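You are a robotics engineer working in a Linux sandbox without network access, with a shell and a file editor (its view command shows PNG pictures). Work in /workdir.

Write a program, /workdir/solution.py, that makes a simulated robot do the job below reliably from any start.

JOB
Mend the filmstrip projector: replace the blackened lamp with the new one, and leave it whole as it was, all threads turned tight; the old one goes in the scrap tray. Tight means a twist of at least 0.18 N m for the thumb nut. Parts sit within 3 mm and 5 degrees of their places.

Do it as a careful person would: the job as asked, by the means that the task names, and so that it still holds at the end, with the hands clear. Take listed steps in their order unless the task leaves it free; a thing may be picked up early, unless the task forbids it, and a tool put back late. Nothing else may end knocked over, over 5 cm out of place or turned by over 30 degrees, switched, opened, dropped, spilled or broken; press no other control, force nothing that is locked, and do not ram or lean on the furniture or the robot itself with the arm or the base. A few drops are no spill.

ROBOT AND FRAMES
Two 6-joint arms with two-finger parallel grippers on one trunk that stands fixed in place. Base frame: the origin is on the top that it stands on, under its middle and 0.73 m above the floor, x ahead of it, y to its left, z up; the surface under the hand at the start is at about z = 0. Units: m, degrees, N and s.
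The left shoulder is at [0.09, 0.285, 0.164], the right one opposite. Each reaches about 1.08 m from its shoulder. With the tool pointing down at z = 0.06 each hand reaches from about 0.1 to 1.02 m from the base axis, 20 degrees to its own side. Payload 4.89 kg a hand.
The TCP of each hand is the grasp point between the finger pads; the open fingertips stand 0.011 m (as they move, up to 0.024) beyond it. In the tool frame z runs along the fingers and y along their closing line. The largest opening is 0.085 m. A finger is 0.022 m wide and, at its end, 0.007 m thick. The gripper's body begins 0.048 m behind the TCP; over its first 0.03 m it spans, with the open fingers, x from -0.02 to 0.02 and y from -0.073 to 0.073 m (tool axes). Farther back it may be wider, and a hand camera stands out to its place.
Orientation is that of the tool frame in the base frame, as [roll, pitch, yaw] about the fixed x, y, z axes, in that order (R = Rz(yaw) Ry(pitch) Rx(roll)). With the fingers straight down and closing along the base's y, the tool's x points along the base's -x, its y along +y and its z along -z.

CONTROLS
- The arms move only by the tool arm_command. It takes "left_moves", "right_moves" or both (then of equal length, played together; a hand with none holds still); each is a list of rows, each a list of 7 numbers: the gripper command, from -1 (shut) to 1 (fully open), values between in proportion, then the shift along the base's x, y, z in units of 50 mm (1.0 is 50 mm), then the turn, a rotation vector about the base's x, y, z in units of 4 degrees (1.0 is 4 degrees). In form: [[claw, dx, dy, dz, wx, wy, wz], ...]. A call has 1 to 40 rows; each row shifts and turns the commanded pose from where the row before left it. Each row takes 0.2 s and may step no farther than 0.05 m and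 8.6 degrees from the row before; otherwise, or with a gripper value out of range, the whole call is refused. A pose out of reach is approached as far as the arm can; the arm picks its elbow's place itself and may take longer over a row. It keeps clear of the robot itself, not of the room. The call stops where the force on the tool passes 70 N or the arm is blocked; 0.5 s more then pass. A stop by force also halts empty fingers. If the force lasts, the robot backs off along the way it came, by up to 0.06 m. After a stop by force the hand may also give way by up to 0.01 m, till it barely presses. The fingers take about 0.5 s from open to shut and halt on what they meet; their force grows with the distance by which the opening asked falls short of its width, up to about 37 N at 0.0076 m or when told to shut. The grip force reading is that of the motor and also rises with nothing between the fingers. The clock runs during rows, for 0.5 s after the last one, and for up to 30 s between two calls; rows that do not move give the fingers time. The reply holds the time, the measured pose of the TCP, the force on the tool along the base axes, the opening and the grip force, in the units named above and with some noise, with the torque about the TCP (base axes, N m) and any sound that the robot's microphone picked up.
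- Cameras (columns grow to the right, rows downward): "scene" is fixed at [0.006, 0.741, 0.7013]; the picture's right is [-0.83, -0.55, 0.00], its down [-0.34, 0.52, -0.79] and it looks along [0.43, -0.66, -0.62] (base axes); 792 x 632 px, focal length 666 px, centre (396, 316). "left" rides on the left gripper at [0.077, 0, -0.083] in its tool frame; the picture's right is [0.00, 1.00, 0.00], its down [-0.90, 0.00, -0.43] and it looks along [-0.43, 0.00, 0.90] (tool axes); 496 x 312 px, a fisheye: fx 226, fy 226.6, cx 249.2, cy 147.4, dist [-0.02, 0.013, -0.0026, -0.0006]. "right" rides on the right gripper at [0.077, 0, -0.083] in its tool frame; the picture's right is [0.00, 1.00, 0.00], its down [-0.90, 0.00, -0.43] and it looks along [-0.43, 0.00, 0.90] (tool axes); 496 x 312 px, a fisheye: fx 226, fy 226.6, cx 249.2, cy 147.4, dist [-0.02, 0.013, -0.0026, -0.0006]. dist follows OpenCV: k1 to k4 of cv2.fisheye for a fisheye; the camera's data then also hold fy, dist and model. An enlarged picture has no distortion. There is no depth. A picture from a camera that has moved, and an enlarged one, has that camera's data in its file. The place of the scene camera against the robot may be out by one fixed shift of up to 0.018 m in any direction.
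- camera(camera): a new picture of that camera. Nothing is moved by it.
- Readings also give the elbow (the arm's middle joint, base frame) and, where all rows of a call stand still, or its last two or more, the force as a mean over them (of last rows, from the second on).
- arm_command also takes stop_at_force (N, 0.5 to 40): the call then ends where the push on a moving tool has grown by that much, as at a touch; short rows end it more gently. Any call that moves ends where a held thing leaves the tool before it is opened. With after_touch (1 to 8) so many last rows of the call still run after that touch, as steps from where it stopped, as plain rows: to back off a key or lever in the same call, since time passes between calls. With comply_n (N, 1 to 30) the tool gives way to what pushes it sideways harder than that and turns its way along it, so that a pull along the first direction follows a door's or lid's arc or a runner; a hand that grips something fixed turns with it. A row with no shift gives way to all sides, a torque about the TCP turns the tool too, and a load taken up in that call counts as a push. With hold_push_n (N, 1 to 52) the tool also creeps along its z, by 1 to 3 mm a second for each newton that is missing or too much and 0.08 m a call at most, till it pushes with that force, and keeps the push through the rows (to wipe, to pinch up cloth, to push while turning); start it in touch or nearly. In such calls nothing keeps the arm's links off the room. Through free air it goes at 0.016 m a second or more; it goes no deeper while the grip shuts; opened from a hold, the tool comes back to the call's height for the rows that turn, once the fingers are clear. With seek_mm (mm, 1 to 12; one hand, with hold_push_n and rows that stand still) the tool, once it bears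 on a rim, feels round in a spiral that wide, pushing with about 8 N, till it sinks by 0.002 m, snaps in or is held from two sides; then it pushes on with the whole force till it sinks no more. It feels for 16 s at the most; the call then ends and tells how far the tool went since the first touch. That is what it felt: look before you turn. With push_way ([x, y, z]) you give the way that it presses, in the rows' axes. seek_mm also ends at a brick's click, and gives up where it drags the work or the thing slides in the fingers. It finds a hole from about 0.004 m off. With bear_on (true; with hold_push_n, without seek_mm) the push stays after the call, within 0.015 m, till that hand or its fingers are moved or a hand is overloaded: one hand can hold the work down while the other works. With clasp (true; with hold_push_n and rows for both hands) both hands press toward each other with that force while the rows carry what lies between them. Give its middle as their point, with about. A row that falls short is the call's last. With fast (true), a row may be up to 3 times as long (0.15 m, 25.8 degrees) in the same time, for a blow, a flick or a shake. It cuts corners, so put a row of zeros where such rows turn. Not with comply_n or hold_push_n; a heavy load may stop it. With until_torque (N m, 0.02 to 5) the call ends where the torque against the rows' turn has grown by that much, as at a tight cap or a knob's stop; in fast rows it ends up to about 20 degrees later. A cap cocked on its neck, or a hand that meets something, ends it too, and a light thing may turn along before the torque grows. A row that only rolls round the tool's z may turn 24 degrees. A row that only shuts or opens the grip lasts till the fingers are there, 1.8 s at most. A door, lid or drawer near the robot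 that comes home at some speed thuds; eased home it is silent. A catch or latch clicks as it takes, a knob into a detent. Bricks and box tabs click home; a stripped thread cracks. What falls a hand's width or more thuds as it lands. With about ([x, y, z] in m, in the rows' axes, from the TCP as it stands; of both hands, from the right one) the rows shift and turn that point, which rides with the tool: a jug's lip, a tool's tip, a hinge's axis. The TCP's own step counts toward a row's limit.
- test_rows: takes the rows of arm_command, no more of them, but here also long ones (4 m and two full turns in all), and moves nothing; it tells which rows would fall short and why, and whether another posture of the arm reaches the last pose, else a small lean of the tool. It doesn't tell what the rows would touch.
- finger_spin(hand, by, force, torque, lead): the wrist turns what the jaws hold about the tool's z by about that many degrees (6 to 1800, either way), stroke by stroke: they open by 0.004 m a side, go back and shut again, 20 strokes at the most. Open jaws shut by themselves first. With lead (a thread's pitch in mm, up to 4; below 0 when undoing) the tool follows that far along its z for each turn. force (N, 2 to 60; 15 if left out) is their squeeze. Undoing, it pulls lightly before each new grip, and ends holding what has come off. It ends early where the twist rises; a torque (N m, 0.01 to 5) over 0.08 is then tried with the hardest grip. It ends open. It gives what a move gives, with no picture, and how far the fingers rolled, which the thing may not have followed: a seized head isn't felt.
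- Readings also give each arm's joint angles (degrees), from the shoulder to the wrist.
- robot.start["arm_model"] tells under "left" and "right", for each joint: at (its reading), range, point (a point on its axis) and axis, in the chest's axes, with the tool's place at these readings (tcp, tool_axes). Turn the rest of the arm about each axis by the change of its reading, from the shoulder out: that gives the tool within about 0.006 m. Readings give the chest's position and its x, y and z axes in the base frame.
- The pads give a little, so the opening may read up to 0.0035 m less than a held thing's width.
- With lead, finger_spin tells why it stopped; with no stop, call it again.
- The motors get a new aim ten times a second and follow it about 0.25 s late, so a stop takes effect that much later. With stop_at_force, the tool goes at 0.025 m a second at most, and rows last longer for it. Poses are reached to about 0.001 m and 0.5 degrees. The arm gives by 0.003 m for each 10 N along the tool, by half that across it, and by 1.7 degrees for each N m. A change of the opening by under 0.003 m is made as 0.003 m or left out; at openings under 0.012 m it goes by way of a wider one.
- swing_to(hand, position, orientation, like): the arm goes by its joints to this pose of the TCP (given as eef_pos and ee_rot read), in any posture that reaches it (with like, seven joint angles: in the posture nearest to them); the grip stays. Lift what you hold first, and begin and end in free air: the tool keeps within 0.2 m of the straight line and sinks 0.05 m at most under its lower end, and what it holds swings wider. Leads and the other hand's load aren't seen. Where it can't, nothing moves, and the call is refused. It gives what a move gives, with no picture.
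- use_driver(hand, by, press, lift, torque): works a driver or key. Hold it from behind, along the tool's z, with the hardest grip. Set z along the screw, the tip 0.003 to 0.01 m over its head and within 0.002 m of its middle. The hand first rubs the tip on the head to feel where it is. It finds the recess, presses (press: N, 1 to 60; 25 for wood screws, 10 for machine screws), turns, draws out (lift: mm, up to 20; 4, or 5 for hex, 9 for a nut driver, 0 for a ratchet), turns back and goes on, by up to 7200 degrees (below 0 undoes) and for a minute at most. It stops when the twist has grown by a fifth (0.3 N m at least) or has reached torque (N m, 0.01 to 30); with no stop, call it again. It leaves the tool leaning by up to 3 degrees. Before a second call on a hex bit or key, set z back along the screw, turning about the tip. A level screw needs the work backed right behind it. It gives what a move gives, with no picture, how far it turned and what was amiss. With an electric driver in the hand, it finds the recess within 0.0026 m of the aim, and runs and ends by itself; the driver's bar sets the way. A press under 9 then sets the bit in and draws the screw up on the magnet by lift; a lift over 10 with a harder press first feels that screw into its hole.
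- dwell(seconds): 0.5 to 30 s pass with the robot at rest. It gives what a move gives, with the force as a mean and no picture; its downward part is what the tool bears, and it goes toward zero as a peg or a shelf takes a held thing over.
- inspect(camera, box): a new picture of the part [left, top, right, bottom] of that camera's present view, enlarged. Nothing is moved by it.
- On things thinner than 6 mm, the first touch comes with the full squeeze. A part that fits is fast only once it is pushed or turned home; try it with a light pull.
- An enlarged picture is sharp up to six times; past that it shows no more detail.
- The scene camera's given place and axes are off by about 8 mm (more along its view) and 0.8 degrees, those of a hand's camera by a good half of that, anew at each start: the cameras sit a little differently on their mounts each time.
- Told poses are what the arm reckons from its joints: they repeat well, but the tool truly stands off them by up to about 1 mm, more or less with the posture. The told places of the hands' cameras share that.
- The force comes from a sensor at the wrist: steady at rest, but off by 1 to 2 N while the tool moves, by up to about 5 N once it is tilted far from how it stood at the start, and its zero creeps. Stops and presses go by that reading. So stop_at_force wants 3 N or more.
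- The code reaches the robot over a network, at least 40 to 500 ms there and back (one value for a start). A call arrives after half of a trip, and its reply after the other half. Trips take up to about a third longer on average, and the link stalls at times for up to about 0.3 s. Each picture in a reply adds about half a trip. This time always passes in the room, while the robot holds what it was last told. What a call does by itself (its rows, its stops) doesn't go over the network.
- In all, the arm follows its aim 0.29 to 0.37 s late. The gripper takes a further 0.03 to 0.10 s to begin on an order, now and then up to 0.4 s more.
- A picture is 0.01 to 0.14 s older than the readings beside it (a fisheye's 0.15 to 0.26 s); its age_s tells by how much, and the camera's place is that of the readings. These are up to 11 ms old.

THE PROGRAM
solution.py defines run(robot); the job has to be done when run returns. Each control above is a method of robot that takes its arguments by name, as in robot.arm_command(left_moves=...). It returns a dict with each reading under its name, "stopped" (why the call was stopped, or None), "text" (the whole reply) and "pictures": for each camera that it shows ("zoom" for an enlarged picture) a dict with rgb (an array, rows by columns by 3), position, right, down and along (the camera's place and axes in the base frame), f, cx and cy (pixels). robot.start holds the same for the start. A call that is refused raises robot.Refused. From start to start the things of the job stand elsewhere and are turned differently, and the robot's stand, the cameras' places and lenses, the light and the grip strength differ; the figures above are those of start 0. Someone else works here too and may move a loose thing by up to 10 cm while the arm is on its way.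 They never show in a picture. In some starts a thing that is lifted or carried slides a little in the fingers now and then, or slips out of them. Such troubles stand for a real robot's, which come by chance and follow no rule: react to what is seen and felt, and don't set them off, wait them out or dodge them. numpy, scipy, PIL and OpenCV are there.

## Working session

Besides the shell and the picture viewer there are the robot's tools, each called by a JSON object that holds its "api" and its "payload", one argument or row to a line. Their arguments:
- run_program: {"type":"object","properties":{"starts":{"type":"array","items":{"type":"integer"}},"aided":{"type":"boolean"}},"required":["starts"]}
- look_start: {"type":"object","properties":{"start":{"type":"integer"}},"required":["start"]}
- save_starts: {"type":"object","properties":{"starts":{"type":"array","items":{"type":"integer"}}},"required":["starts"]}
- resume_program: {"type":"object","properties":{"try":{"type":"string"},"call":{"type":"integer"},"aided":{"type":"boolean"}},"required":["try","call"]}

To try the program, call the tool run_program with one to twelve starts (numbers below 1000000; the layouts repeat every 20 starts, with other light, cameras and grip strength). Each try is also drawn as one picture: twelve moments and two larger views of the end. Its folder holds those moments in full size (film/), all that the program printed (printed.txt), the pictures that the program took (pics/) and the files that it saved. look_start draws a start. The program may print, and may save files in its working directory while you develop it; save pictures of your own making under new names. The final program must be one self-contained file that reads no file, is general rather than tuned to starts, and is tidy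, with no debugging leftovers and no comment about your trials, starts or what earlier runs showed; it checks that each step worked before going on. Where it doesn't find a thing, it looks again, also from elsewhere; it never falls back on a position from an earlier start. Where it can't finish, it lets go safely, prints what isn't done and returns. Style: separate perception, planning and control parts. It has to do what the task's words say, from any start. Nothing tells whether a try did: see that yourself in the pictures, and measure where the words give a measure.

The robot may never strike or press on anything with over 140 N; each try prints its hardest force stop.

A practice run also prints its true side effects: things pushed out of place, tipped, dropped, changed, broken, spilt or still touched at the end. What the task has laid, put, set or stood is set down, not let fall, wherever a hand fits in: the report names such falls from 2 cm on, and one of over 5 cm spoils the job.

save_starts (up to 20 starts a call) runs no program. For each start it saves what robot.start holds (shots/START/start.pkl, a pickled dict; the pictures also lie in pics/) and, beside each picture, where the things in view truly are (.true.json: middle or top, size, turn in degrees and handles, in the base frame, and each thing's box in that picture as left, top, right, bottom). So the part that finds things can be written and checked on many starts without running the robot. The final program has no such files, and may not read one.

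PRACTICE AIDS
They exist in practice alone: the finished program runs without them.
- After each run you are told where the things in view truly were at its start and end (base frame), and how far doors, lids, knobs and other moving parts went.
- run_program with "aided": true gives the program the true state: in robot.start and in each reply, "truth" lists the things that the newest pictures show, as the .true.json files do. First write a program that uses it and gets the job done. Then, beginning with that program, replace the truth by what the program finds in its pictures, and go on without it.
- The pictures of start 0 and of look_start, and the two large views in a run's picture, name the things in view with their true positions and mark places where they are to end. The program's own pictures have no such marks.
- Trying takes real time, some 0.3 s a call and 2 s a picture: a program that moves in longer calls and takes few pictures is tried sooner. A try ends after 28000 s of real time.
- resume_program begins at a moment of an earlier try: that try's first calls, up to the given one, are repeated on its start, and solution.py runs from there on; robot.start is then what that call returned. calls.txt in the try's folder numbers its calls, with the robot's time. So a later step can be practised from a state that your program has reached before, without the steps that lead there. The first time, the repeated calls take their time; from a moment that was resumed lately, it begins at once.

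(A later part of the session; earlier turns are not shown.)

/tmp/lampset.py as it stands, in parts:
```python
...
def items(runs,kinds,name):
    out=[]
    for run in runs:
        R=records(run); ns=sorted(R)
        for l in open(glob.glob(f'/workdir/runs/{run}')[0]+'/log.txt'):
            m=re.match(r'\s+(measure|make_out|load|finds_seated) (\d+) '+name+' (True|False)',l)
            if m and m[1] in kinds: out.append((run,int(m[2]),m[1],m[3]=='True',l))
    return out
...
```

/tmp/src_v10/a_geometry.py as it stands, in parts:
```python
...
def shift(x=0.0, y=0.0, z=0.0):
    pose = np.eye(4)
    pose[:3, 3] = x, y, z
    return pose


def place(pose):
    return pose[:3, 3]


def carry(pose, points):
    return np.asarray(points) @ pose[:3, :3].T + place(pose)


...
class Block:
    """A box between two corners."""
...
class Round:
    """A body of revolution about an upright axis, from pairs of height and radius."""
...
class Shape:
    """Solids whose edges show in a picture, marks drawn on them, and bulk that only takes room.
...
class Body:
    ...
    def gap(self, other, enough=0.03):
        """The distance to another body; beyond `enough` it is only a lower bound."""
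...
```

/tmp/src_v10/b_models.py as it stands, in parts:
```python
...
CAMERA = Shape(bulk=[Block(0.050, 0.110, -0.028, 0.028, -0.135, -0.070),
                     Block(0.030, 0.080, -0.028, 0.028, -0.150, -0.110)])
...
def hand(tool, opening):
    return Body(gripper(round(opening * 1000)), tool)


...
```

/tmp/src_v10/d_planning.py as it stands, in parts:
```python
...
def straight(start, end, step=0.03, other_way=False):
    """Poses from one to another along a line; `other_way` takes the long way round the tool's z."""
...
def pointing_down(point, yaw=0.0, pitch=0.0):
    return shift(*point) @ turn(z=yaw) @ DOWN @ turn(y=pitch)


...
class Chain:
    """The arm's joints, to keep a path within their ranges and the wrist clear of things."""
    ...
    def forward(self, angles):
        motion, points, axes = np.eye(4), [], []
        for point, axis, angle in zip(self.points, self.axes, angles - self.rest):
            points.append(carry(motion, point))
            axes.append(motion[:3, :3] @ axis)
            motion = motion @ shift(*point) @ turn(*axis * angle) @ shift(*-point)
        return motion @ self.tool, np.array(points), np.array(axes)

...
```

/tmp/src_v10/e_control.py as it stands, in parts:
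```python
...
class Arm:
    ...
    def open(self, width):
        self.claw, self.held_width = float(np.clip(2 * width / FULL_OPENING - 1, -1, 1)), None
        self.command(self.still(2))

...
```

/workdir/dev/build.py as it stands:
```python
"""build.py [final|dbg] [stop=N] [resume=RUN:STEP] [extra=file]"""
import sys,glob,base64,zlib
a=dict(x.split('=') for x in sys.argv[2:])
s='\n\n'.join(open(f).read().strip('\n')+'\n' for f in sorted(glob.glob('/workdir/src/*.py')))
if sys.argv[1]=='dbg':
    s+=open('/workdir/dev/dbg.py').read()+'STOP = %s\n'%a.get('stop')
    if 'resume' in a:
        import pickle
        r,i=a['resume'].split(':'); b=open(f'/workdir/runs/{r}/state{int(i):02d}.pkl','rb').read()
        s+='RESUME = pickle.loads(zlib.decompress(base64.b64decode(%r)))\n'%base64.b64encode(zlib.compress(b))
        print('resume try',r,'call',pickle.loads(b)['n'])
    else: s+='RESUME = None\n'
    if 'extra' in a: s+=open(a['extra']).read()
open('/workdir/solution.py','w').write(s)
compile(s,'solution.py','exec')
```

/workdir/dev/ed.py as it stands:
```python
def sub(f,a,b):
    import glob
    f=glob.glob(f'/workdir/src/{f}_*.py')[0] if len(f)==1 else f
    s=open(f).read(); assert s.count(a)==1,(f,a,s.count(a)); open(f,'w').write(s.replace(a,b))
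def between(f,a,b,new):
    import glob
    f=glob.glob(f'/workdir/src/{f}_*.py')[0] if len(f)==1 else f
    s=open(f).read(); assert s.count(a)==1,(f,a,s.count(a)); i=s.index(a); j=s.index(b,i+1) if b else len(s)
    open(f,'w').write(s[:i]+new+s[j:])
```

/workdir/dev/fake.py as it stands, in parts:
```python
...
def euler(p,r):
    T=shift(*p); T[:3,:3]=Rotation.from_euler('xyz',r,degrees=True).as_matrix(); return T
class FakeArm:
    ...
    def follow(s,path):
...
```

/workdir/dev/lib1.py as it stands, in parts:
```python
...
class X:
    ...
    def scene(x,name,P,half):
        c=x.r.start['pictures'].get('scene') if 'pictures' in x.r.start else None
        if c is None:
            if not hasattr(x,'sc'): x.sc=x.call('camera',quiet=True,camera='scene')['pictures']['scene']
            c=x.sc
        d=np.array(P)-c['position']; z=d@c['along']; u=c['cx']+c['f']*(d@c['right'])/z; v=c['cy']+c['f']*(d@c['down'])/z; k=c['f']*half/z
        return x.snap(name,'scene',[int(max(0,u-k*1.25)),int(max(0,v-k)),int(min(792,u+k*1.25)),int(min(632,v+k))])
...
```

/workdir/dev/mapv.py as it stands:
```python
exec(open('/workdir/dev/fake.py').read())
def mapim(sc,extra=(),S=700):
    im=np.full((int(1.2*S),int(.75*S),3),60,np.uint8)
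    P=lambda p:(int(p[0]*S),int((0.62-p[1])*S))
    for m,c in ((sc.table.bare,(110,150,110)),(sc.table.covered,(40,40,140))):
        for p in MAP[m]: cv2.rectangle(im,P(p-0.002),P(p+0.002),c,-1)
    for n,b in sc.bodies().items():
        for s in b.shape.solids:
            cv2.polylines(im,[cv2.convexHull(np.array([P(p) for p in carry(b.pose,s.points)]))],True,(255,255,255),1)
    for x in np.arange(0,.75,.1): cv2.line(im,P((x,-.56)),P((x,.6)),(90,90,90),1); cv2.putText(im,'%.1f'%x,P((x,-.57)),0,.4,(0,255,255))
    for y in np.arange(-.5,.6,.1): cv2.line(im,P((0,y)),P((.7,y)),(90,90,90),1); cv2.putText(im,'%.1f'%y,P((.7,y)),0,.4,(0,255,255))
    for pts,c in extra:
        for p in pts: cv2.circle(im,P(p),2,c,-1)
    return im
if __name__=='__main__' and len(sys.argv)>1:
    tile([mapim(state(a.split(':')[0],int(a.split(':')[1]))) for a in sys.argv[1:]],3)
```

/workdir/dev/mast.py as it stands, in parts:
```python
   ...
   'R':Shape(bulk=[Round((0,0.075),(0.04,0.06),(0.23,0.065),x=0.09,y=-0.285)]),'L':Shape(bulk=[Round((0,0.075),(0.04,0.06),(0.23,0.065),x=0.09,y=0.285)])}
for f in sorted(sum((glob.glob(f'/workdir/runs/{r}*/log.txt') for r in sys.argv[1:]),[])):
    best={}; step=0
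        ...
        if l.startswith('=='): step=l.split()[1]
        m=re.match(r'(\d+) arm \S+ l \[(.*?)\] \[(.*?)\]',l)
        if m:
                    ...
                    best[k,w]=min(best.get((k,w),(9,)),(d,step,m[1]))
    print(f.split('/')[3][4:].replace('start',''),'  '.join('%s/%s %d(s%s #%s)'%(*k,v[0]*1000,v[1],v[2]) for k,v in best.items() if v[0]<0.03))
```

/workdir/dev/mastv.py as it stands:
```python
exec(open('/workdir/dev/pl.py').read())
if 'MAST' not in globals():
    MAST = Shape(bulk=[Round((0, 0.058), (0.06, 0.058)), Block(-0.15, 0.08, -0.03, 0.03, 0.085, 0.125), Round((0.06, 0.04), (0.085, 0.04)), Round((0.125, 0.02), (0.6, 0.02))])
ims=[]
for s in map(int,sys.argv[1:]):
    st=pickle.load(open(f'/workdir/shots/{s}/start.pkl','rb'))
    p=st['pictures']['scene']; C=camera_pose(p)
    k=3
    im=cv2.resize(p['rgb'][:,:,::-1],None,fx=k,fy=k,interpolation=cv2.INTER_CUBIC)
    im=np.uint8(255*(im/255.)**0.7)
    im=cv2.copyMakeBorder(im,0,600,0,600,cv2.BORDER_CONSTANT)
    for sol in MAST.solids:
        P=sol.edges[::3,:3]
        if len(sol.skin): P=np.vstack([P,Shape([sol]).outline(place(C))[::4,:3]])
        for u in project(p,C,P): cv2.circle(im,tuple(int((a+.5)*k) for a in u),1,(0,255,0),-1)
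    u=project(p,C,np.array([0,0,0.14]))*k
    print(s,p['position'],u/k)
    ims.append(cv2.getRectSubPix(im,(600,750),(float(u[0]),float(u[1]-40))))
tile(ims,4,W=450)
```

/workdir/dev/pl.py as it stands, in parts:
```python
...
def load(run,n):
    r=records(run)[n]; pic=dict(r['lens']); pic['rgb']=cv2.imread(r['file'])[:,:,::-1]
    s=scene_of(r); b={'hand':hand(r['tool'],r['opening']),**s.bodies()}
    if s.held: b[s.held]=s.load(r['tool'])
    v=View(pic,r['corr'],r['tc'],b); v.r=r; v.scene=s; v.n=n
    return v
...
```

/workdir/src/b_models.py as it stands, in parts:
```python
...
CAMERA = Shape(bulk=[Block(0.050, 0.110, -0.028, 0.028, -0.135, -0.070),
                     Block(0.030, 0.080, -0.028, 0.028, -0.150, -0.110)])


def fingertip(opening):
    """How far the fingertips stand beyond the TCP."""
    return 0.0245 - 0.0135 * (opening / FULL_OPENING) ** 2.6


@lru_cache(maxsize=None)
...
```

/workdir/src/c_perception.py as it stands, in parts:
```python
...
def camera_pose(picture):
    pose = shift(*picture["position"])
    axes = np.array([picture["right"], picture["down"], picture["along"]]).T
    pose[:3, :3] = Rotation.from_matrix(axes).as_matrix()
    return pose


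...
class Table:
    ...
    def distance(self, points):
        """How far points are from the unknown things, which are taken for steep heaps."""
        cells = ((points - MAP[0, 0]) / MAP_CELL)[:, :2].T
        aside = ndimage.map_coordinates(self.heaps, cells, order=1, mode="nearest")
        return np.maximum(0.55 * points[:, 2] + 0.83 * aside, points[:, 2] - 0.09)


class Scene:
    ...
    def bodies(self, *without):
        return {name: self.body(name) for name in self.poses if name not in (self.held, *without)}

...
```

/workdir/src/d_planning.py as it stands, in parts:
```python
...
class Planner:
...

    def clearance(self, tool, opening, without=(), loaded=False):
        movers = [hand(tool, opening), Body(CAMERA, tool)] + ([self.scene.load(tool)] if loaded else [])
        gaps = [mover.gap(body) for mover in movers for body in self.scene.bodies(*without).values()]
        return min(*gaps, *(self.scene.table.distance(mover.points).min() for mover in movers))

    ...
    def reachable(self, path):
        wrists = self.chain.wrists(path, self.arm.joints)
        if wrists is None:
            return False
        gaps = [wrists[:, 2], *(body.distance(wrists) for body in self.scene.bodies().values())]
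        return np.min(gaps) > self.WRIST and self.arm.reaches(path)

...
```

View /workdir/pics/a.png

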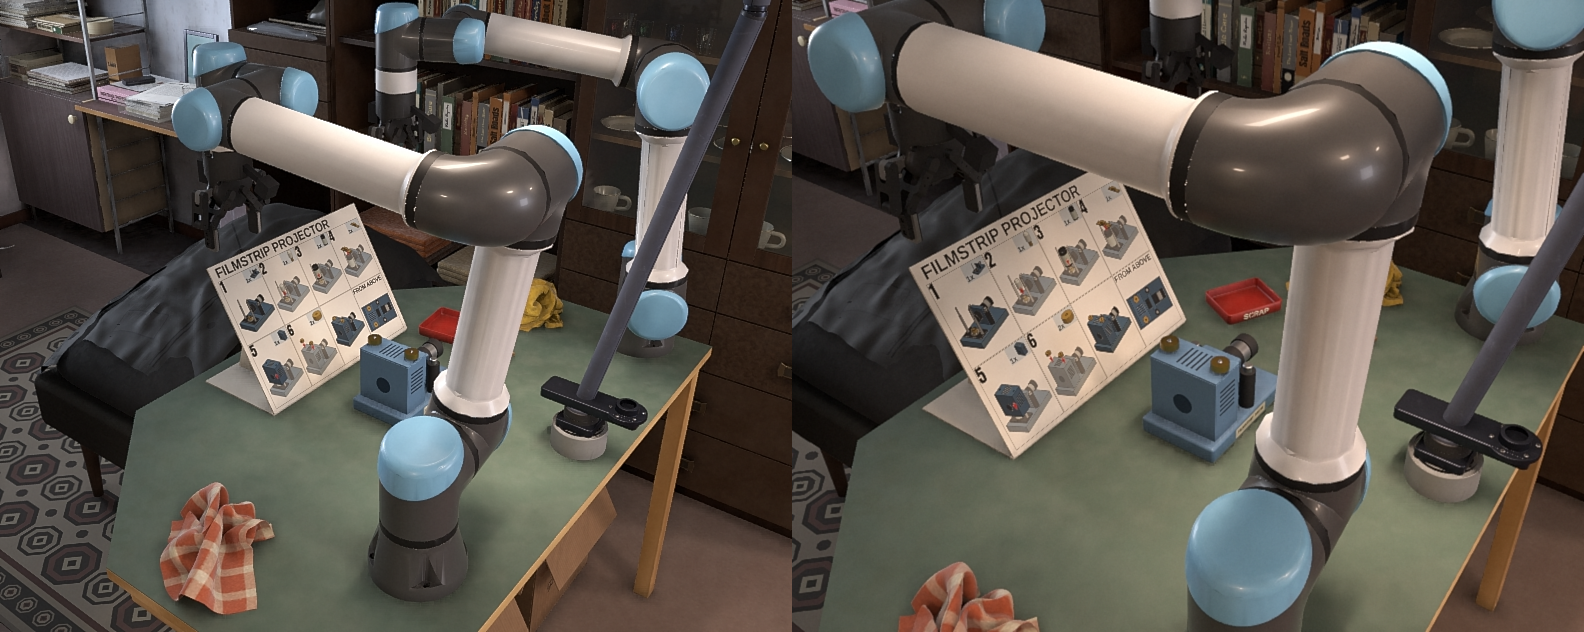

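```bash
cd /workdir; cat dev/fake.py; cat dev/park.py | head -40; ls runs | sed 's/_start.*//' | uniq -c | tail -22; grep -A1 '^== 4' runs/048*4003*/log.txt | head; sed -n '/^== 4/,/^== 5/p' runs/048*4005*/log.txt | cut -c1-170
```

```text
exec(open('/workdir/dev/pl.py').read())
def euler(p,r):
    T=shift(*p); T[:3,:3]=Rotation.from_euler('xyz',r,degrees=True).as_matrix(); return T
class FakeArm:
    side='left'
    def __init__(s,start=0):
        st=pickle.load(open(f'/workdir/shots/{start}/start.pkl','rb'))
        s.robot=type('R',(),{'start':st}); s.chain=Chain(st,'left'); s.joints=list(st['left_joint angles']); s.pose=euler(st['left_eef_pos'],st['left_ee_rot']); s.opening=0.04; s.tests=0
    def follow(s,path):
        c=s.chain; a=np.array(s.joints)[c.used]
        for goal in path:
            for _ in range(20):
                tool,points,axes=c.forward(a)
                e=np.r_[place(goal)-place(tool),np.radians(rotation_between(tool,goal))]
                if abs(e).max()<1e-5: break
                J=np.c_[np.cross(axes,place(tool)-points),axes].T
                a=a+np.degrees(np.clip(np.linalg.solve(J.T@J+1e-6*np.eye(6),J.T@e),-.5,.5))
        j=np.zeros(7); j[c.used]=a; s.joints=list(j); s.pose=path[-1]
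    def reaches(s,path): s.tests+=1; return True
def state(run,i):
    st=pickle.load(open(glob.glob(f'/workdir/runs/{run}')[0]+'/state%02d.pkl'%i,'rb'))
    sc=Scene(); vars(sc).update(st['scene']); vars(sc.table).update(st['table']); return sc
"""offline: park all parts in turn, draw layout"""
exec(open('/workdir/dev/mapv.py').read().split("if __name__")[0])
ims=[]
for run in sys.argv[1:]:
    sc=state(run,5); arm=FakeArm(int(run.split('start')[1])); pl=Planner(arm,sc); t=time.time(); out=[]
    arm.follow(straight(arm.pose,pointing_down((.33,.12,.3))))
    for name in (*NUTS,*COVERS[::-1]):
        g=pl.options(name)[0]; tool=shift(z=POST_TOP+.008-sc.poses[name][2,3])@g.tool
        arm.follow(straight(arm.pose,tool)); sc.held=name; sc.in_hand=g.in_hand; sc.mounted.remove(name)
        goal,path=pl.set_down(name,g.pinch,pl.spots(name),(0,))
        sc.poses[name]=goal; sc.held=None; out.append('%s(%d,%d,%d)'%(name[:5],*(place(goal)[:2]*1000),heading(path[-1][:3,1])-90))
    print(run,*out,'%.1fs'%(time.time()-t)); ims.append(mapim(sc,S=440))
tile(ims,5)
      1 027
     12 028
     12 029
     12 030
     12 031
     12 032
      1 033
     12 034
      2 035
      1 036
      1 037
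     12 038
      1 039
      1 040
      1 041
     12 042
     12 043
      3 044
     12 045
      1 047
     12 048
     12 049
== 4 stand the new lamp up after call 52 cpu 24
53 test left hand would fall short: row 8, 9, 10, 11, 12, 13, 14, 15, 16, 17, 18, 19, 20, 21, 22, 23 (row 8: the arm would meet the other arm; short by 0.017 m and 15.0 degrees; no clear posture reaches the last pose from here; 
== 4 stand the new lamp up after call 52 cpu 22
53 test left hand would fall short: row 15, 16, 19 (row 15: the arm would meet the other arm; short by 0.031 m and 0.0 degrees; another posture of the arm reaches the las
   slow grip 1.6s
55 arm 96.8 l [0.3699, -0.1797, 0.3604] [-179.8, -20.0, 179.9] F [0.4, 0.8, -1.2] w 0.0783 
56 arm 102.3 l [0.252, -0.1882, 0.36] [179.9, -0.1, 29.0] F [-0.2, -0.8, -0.5] w 0.0783 
58 arm 105.7 l [0.2529, -0.1879, 0.0879] [179.9, -0.1, 29.1] F [-0.4, 0.1, -0.3] w 0.0783 
   measure 59 new lamp True sup 0.78 (237.7 -160.7 22.5) yaw -61.2 tilt 89.9 moved [0.1 0.  0.1]  0.6s
60 arm 108.4 l [0.2531, -0.188, 0.0679] [179.9, -0.1, 28.6] F [-0.8, 0.1, 0.2] w 0.0783 
61 arm 111.1 l [0.253, -0.1882, 0.0332] [179.9, -0.1, 28.6] F [-0.8, -0.5, -0.5] w 0.0783 {'stop_at_force': 6}
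62 arm 113.3 l [0.253, -0.1883, 0.0333] [179.9, -0.1, 28.9] F [-0.4, 0.3, 0.1] w 0.0619 
   plan resume {}
63 arm 115.4 l [0.253, -0.1881, 0.0632] [179.9, -0.1, 28.9] F [0.1, -0.4, -1.1] w 0.0619 
   load 64 new lamp True sup 0.78 moved [-0.4  0.6 -0.7] [-0.1 -0.1  0.1]  0.4s
65 test left hand would fall short: row 13, 14, 15, 16, 17, 18, 19, 20, 21, 22, 23, 24, 25 (row 13: the arm would meet the other arm; short by 0.002 m and 6.0 degrees; an
66 test left hand would fall short: row 13, 14, 15, 16, 17, 18, 19, 20, 22, 23, 24, 25 (row 13: the arm would meet the other arm; short by 0.005 m and 11.0 degrees; anoth
67 test left hand would fall short: row 13, 14, 15, 16, 17, 18, 19, 20, 22, 23, 24, 25 (row 13: the arm would meet the other arm; short by 0.005 m and 11.0 degrees; anoth
68 test left hand would fall short: row 11, 12, 13, 14, 15, 16, 17, 18, 19, 20, 21, 22 (row 11: the arm would meet the robot's body; short by 0.014 m and 6.0 degrees; no 
69 test left hand would fall short: row 11, 12, 13, 14, 15, 16, 17, 18, 19, 20, 21, 22 (row 11: the arm would meet the robot's body; short by 0.014 m and 6.0 degrees; no 
70 test left hand would fall short: row 9, 10, 11, 12, 13, 14, 15, 16, 17, 18, 19, 20, 21, 22 (row 9: the arm would meet the robot's body; short by 0.004 m and 2.0 degree
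71 test left hand would fall short: row 10, 11, 12, 13, 14, 15, 16, 17, 18, 19, 20, 21, 22 (row 10: the arm would meet the robot's body; short by 0.017 m and 7.0 degrees;
   slow set_down 3.2s
74 arm 125.5 l [0.2391, -0.1408, 0.0657] [180.0, 0.5, 114.0] F [-0.4, -0.4, -1.1] w 0.0619 
76 arm 131.1 l [0.2149, -0.064, 0.047] [-179.6, -0.1, -105.9] F [-0.3, -0.2, -0.3] w 0.0619 
   load 77 new lamp True sup 0.76 moved [ 0.1 -0.  -0.2] [-0.   0.5 -0.1]  0.4s
78 arm 133.4 l [0.2163, -0.0641, 0.032] [179.8, 0.0, -106.3] F [-0.2, 0.5, -0.4] w 0.0619 
79 arm 135.2 l [0.2164, -0.0647, 0.0231] [179.8, -0.1, -106.3] F [0.1, 0.5, 0.2] w 0.0619 {'stop_at_force': 4} stopped in row 5 (left hand): the force on the tool changed
80 arm 136.7 l [0.2163, -0.0646, 0.0231] [179.8, 0.0, -106.3] F [0.1, 0.7, -0.5] w 0.0787 
81 arm 139.2 l [0.2162, -0.064, 0.0784] [179.8, -0.1, -106.3] F [0.3, 0.3, -1.1] w 0.0787 
83 arm 144.5 l [0.2164, -0.0646, 0.3] [-179.6, -15.0, -179.9] F [0.5, 0.9, -0.7] w 0.0787 
   find 85 new lamp leads 1 [(0.62, '(214.9 -70.1 12.5) yaw 163.8 tilt 90.0', '')] 0.8s
87 arm 149.3 l [0.2152, -0.0694, 0.1228] [179.8, 0.0, -179.8] F [-0.2, 0.0, -0.2] w 0.0787 
   measure 88 holder True sup 0.57 (270.4 -161.3 -0.3) yaw 86.8 tilt 0.0 moved [ 0.1 -0.3  0.1]  0.1s
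   make_out 89 new lamp True [(0.76, 90), (0.75, 90), (0.46, 91)] ('(244.5 -78.4 13.2) yaw 163.9 tilt 90.0', '') 0.7s
91 arm 155.6 l [0.2153, -0.0694, 0.1233] [179.8, 0.0, -90.4] F [-0.6, -0.1, -0.4] w 0.0787 
   measure 92 holder True sup 0.82 (270.5 -161.2 -0.7) yaw 86.8 tilt 0.0 moved [ 0.1  0.1 -0.4]  0.1s
   make_out 93 new lamp True [(0.78, 91), (0.78, 90), (0.77, 91)] ('(244.6 -78.5 13.0) yaw 163.9 tilt 90.1', '') 0.9s
94 test left hand would fall short: row 16, 17, 18, 19, 20, 21, 22, 23, 24, 25, 26, 27, 28, 29 (row 16: the arm would meet the robot's body; short by 0.002 m and 9.0 degr
95 test left hand would fall short: row 14, 15, 16, 17, 18, 19, 20, 21, 22, 23, 24, 25, 26, 27, 28, 29 (row 14: the arm would meet the robot's body; short by 0.002 m and 
   slow grip 3.2s
97 arm 163.0 l [0.2152, -0.0695, 0.1233] [-179.8, 0.2, -90.4] F [0.2, 0.1, 0.2] w 0.0388 
98 arm 167.3 l [0.1704, -0.0563, 0.1232] [179.9, 31.9, 163.9] F [-1.5, -1.4, 1.5] w 0.0388 
100 arm 169.5 l [0.1696, -0.057, 0.0769] [179.9, 31.9, 164.0] F [-1.4, -1.3, 2.0] w 0.0388 
   measure 101 new lamp True sup 0.60 (244.8 -78.6 12.9) yaw 163.6 tilt 90.1 moved [ 0.3 -0.1 -0. ]  0.6s
102 arm 172.3 l [0.1807, -0.0602, 0.0593] [179.9, 31.9, 163.5] F [-0.9, -0.7, 1.4] w 0.0388 
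103 arm 175.1 l [0.1978, -0.065, 0.0311] [-179.7, 32.2, 163.7] F [-1.2, -0.7, 1.9] w 0.0388 {'stop_at_force': 6}
104 arm 176.8 l [0.1979, -0.065, 0.0312] [-179.7, 32.2, 163.7] F [-1.0, -0.6, 2.2] w 0.0247 
105 arm 178.9 l [0.1975, -0.0644, 0.0606] [-179.7, 32.2, 163.7] F [-1.0, -0.2, 1.1] w 0.0247 
   load 106 new lamp True sup 0.55 moved [-0.1  0.4 -0.3] [-0.   0.2 -0.1]  0.9s
108 arm 184.9 l [0.2163, -0.0401, 0.085] [-179.9, -58.0, 118.5] F [-0.1, -0.9, -1.6] w 0.0247 
110 arm 186.9 l [0.216, -0.0398, 0.073] [-179.9, -57.7, 118.5] F [-1.1, -0.8, -1.9] w 0.0247 
   load 111 new lamp True sup 0.63 moved [-0.6  0.   0.6] [-0.  -0.1 -0. ]  1.2s
112 arm 190.1 l [0.216, -0.0401, 0.0605] [-179.9, -57.7, 118.5] F [-0.6, -0.9, -2.0] w 0.0247 
113 arm 192.1 l [0.216, -0.04, 0.0488] [-179.9, -58.0, 118.5] F [-0.3, -1.0, -0.6] w 0.0247 {'stop_at_force': 4} stopped in row 5 (left hand): the force on the tool chang
114 arm 193.8 l [0.216, -0.04, 0.0487] [-179.8, -58.0, 118.5] F [-0.5, -1.0, -1.9] w 0.0395 
115 arm 196.3 l [0.2387, -0.0812, 0.0784] [-179.8, -58.0, 118.5] F [0.3, -1.6, -3.1] w 0.0395 
   measure 116 new lamp True sup 0.65 (207.7 -23.1 -0.0) yaw -60.9 tilt 0.2 moved [ 0.1  0.8 -0. ]  0.2s
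== 5 take the first nut off after call 116 cpu 38
```

```bash
cd /workdir; python - <<'E'
exec(open('/workdir/dev/pl.py').read())
for s,px in ((17,[(590,392),(670,205),(750,20)]),(13,[(1462-792,412),(1578-792,215)])):
    st=pickle.load(open(f'/workdir/shots/{s}/start.pkl','rb')); p=st['pictures']['scene']; C=camera_pose(p)
    for u,v in px:
        d=C[:3,:3]@[(u-p['cx'])/p['f'],(v-p['cy'])/p['f'],1]; print(s,place(C)-d*C[1,3]/d[1])
E
cp -r src src_049
python - <<'E'
exec(open('/workdir/dev/ed.py').read())
sub('b','''                     Block(0.030, 0.080, -0.028, 0.028, -0.150, -0.110)])
''','''                     Block(0.030, 0.080, -0.028, 0.028, -0.150, -0.110)])

# What the hand and its camera have to keep off on the robot: the mast's foot, its bracket and its pole, which leans
# back, and the shoulder of the parked right arm.
TRUNK = Body(Shape(bulk=[Round((0, 0.055), (0.085, 0.055)), Block(-0.12, 0.08, -0.028, 0.028, 0, 0.125),
                         *(Round((z, 0.025), (z + 0.04, 0.025), x=0.03 - 0.28 * z) for z in np.arange(0.12, 0.3, 0.04)),
                         Round(*((z, 0.062) for z in np.linspace(0.1, 0.3, 5)), x=0.10, y=-0.29)]), np.eye(4))
''')
sub('d','''    def clearance(self, tool, opening, without=(), loaded=False):
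        movers = [hand(tool, opening), Body(CAMERA, tool)] + ([self.scene.load(tool)] if loaded else [])
        gaps = [mover.gap(body) for mover in movers for body in self.scene.bodies(*without).values()]
''','''    def obstacles(self, *without):
        return [TRUNK, *self.scene.bodies(*without).values()]

    def clearance(self, tool, opening, without=(), loaded=False):
        movers = [hand(tool, opening), Body(CAMERA, tool)] + ([self.scene.load(tool)] if loaded else [])
        gaps = [mover.gap(body) for mover in movers for body in self.obstacles(*without)]
''')
sub('d',"for body in self.scene.bodies().values())]\n        return np.min","for body in self.obstacles())]\n        return np.min")
E
sed -i 's/^if .MAST. not in globals():/MAST=TRUNK.shape\nif 0:/' dev/mastv.py; python dev/mastv.py 13 14 17 0
```

```text
17 [0.0044 0.     0.1221]
17 [-0.0829  0.      0.49  ]
17 [-0.1485  0.      0.7621]
13 [-0.001   0.      0.1217]
13 [-0.0709  0.      0.4301]
13 [-0.2139  0.9032  0.8612] [671.8321 400.8545]
14 [-0.3347  0.9249  0.6693] [667.4753 414.5694]
17 [-0.4773  1.2251  0.9622] [593.4191 384.1966]
0 [0.006  0.741  0.7013] [727.6403 365.1801]
```

View /workdir/pics/a.png

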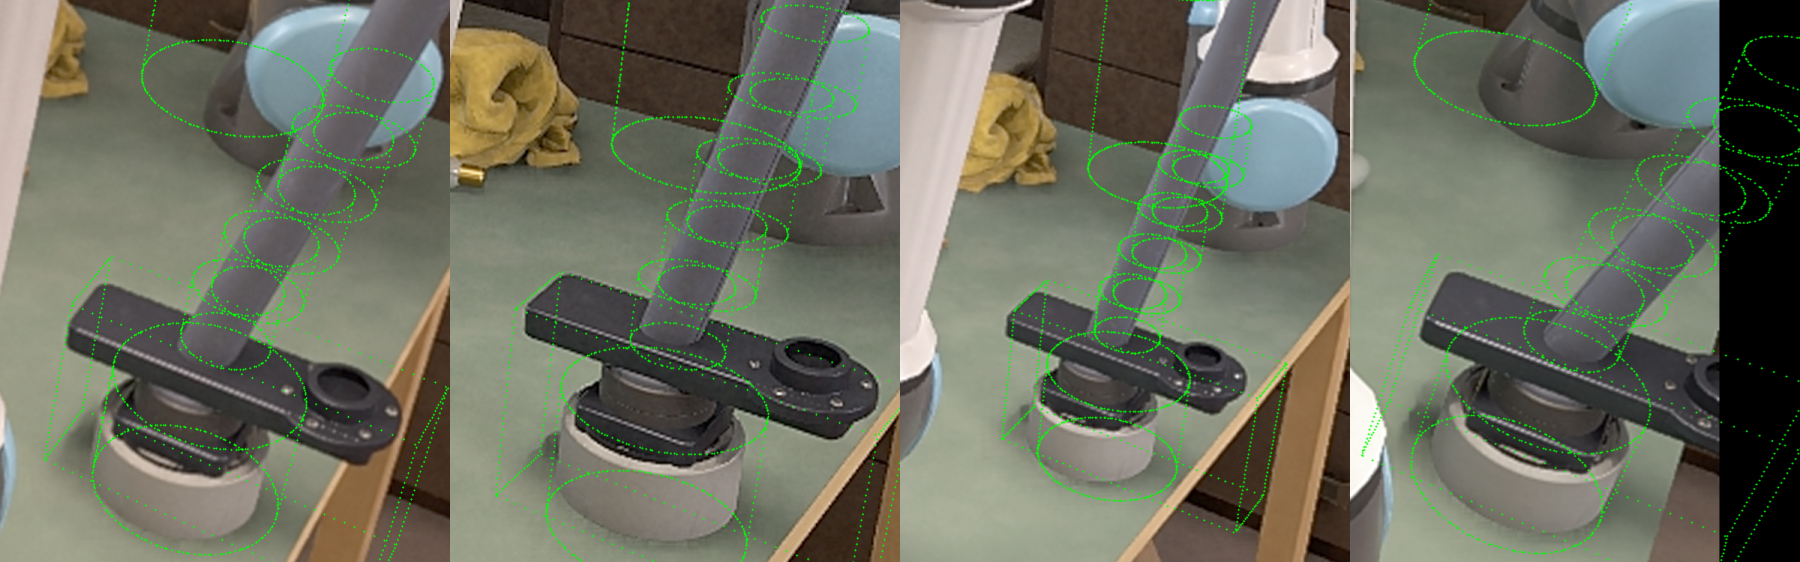

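```bash
cd /workdir; python - <<'E'
exec(open('/workdir/dev/ed.py').read())
sub('b','''*(Round((z, 0.025), (z + 0.04, 0.025), x=0.03 - 0.28 * z) for z in np.arange(0.12, 0.3, 0.04)),''','''*(Round((z, 0.025), (z + 0.04, 0.025), x=0.24 * (0.12 - z)) for z in np.arange(0.12, 0.3, 0.04)),''')
E
python - <<'E'
exec(open('/workdir/dev/fake.py').read())
for s in (0,7,12):
    a=FakeArm(s); st=a.robot.start; a.chain=Chain(st,'right'); a.joints=list(st['right_joint angles']); a.pose=euler(st['right_eef_pos'],st['right_ee_rot'])
    a.follow(straight(a.pose,pointing_down((0.5,-0.43,0.45))))
    print(np.round(a.joints), a.chain.forward(np.array(a.joints)[a.chain.used])[1][:4].round(3).tolist())
E
cat > dev/trunk.py <<'E'
exec(open('/workdir/dev/pl.py').read())
import re
for f in sorted(sum((glob.glob(f'/workdir/runs/{r}*/log.txt') for r in sys.argv[1:]),[])):
    best={}; step=0; calls={}; fails=0; slow=0
    for l in open(f):
        if l.startswith('=='): step=l.split()[1]
        if 'FAIL' in l: fails+=1
        if 'slow' in l: slow=max(slow,float(l.split()[-1][:-1]))
        m=re.match(r'(\d+) arm \S+ l \[(.*?)\] \[(.*?)\]',l)
        if m:
            T=shift(*map(float,m[2].split(','))); T[:3,:3]=Rotation.from_euler('xyz',list(map(float,m[3].split(','))),degrees=True).as_matrix()
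            for w,B in (('cam',Body(CAMERA,T)),('hand',hand(T,0.04))):
                best[w]=min(best.get(w,(9,)),(TRUNK.distance(B.points).min(),step,m[1]))
    print(f.split('/')[3][4:].replace('start',''),'  '.join('%s %d(s%s #%s)'%(k,v[0]*1000,v[1],v[2]) for k,v in best.items()),'fails',fails,'slowest',slow)
E
python dev/trunk.py 048
```

```text
[-19.  -8.   0.  82.  74.  90. -19.] [[0.06, -0.42, 0.164], [0.105, -0.289, 0.164], [0.008, -0.394, 0.585], [0.364, -0.517, 0.692]]
[-19.  -8.   0.  82.  74.  90. -19.] [[0.06, -0.42, 0.164], [0.105, -0.29, 0.164], [0.008, -0.395, 0.585], [0.364, -0.517, 0.692]]
[-19.  -8.   0.  82.  74.  90. -19.] [[0.06, -0.42, 0.164], [0.105, -0.29, 0.164], [0.008, -0.395, 0.585], [0.364, -0.517, 0.692]]
4000 cam 17(s11 #298)  hand -12(s16 #476) fails 1 slowest 6.2
4001 cam 25(s5 #115)  hand -18(s5 #78) fails 0 slowest 3.0
4002 cam 13(s11 #279)  hand 20(s5 #106) fails 1 slowest 3.4
4003 cam 27(s16 #480)  hand 1(s4 #120) fails 1 slowest 3.9
4004 cam -22(s4 #118)  hand 32(s4 #79) fails 0 slowest 3.9
4005 cam -26(s4 #103)  hand 16(s4 #100) fails 0 slowest 3.2
4006 cam 26(s5 #175)  hand 24(s3 #40) fails 0 slowest 3.7
4007 cam 18(s11 #303)  hand -27(s4 #116) fails 0 slowest 3.3
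4008 cam 17(s11 #280)  hand 28(s4 #88) fails 0 slowest 2.7
4009 cam 26(s5 #137)  hand -18(s4 #89) fails 0 slowest 2.9
4010 cam 14(s3 #37)  hand -1(s4 #100) fails 0 slowest 4.0
4011 cam -26(s16 #460)  hand 1(s4 #92) fails 1 slowest 3.5
```

```bash
cd /workdir; cat > /tmp/q.py <<'E'
exec(open('/workdir/dev/pl.py').read())
import re
for run,n in (('4000',476),('4001',78),('4007',116),('4009',89),('4004',118),('4011',460),('4002',279)):
    l=[l for l in open(glob.glob(f'/workdir/runs/048*{run}/log.txt')[0]) if l.startswith(f'{n} arm')][0]
    m=re.match(r'(\d+) arm \S+ l \[(.*?)\] \[(.*?)\]',l)
    T=shift(*map(float,m[2].split(','))); T[:3,:3]=Rotation.from_euler('xyz',list(map(float,m[3].split(','))),degrees=True).as_matrix()
    P=np.vstack([hand(T,0.04).points,Body(CAMERA,T).points]); d=TRUNK.distance(P); i=d.argmin()
    print(run,l[:100].strip(),'\n    ',round(d[i],3),P[i],carry(inv(T),P[i]))
E
python /tmp/q.py
```

```text
4000 476 arm 1368.7 l [0.1809, 0.0723, 0.0603] [179.7, -49.9, 60.1] F [-1.7, -1.2, -0.5] w 0.0447 
     -0.012 [ 0.0671 -0.0039  0.1127] [-0.039 -0.06  -0.128]
4001 78 arm 134.2 l [0.1864, -0.0343, 0.0777] [-179.4, -57.9, -45.3] F [2.0, 1.4, -2.6] w 0.0456 
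     -0.019 [0.0591 0.0073 0.1064] [-0.039   0.06   -0.1168]
4007 116 arm 165.1 l [0.1934, -0.0387, 0.0479] [179.7, -57.8, -35.4] F [-0.4, 1.6, 2.4] w 0.0239 {'stop_a 
     -0.028 [ 0.037  -0.0002  0.0962] [-0.039   0.06   -0.1522]
4009 89 arm 140.1 l [0.1597, -0.0408, 0.0631] [-179.9, -50.4, -33.6] F [0.9, -0.6, 0.2] w 0.0388 
     -0.019 [-0.0011 -0.0064  0.139 ] [-0.039   0.06   -0.1664]
4004 118 arm 159.0 l [0.1986, -0.0706, 0.0585] [-180.0, 32.3, 165.6] F [-0.5, -0.3, -0.5] w 0.0387 
     -0.023 [ 0.0562 -0.0051  0.0965] [ 0.11    0.028  -0.1145]
4011 460 arm 1278.3 l [0.1419, 0.0103, 0.0286] [180.0, 0.1, -180.0] F [0.7, 0.6, -0.4] w 0.0452 {'stop_at 
     -0.027 [ 0.0318 -0.0012  0.0984] [ 0.11   -0.0115 -0.07  ]
4002 279 arm 794.8 l [0.2005, -0.0649, 0.0565] [179.9, -0.2, 179.7] F [0.6, -0.5, 0.6] w 0.0245 
     0.014 [ 0.0909 -0.0364  0.1269] [ 0.11   0.028 -0.07 ]
```

```bash
cd /workdir; sed -i 's/x=0.10, y=-0.29/x=0.105, y=-0.29/' src/b_models.py; python dev/build.py dbg stop=4
```

```text
(no output)
```

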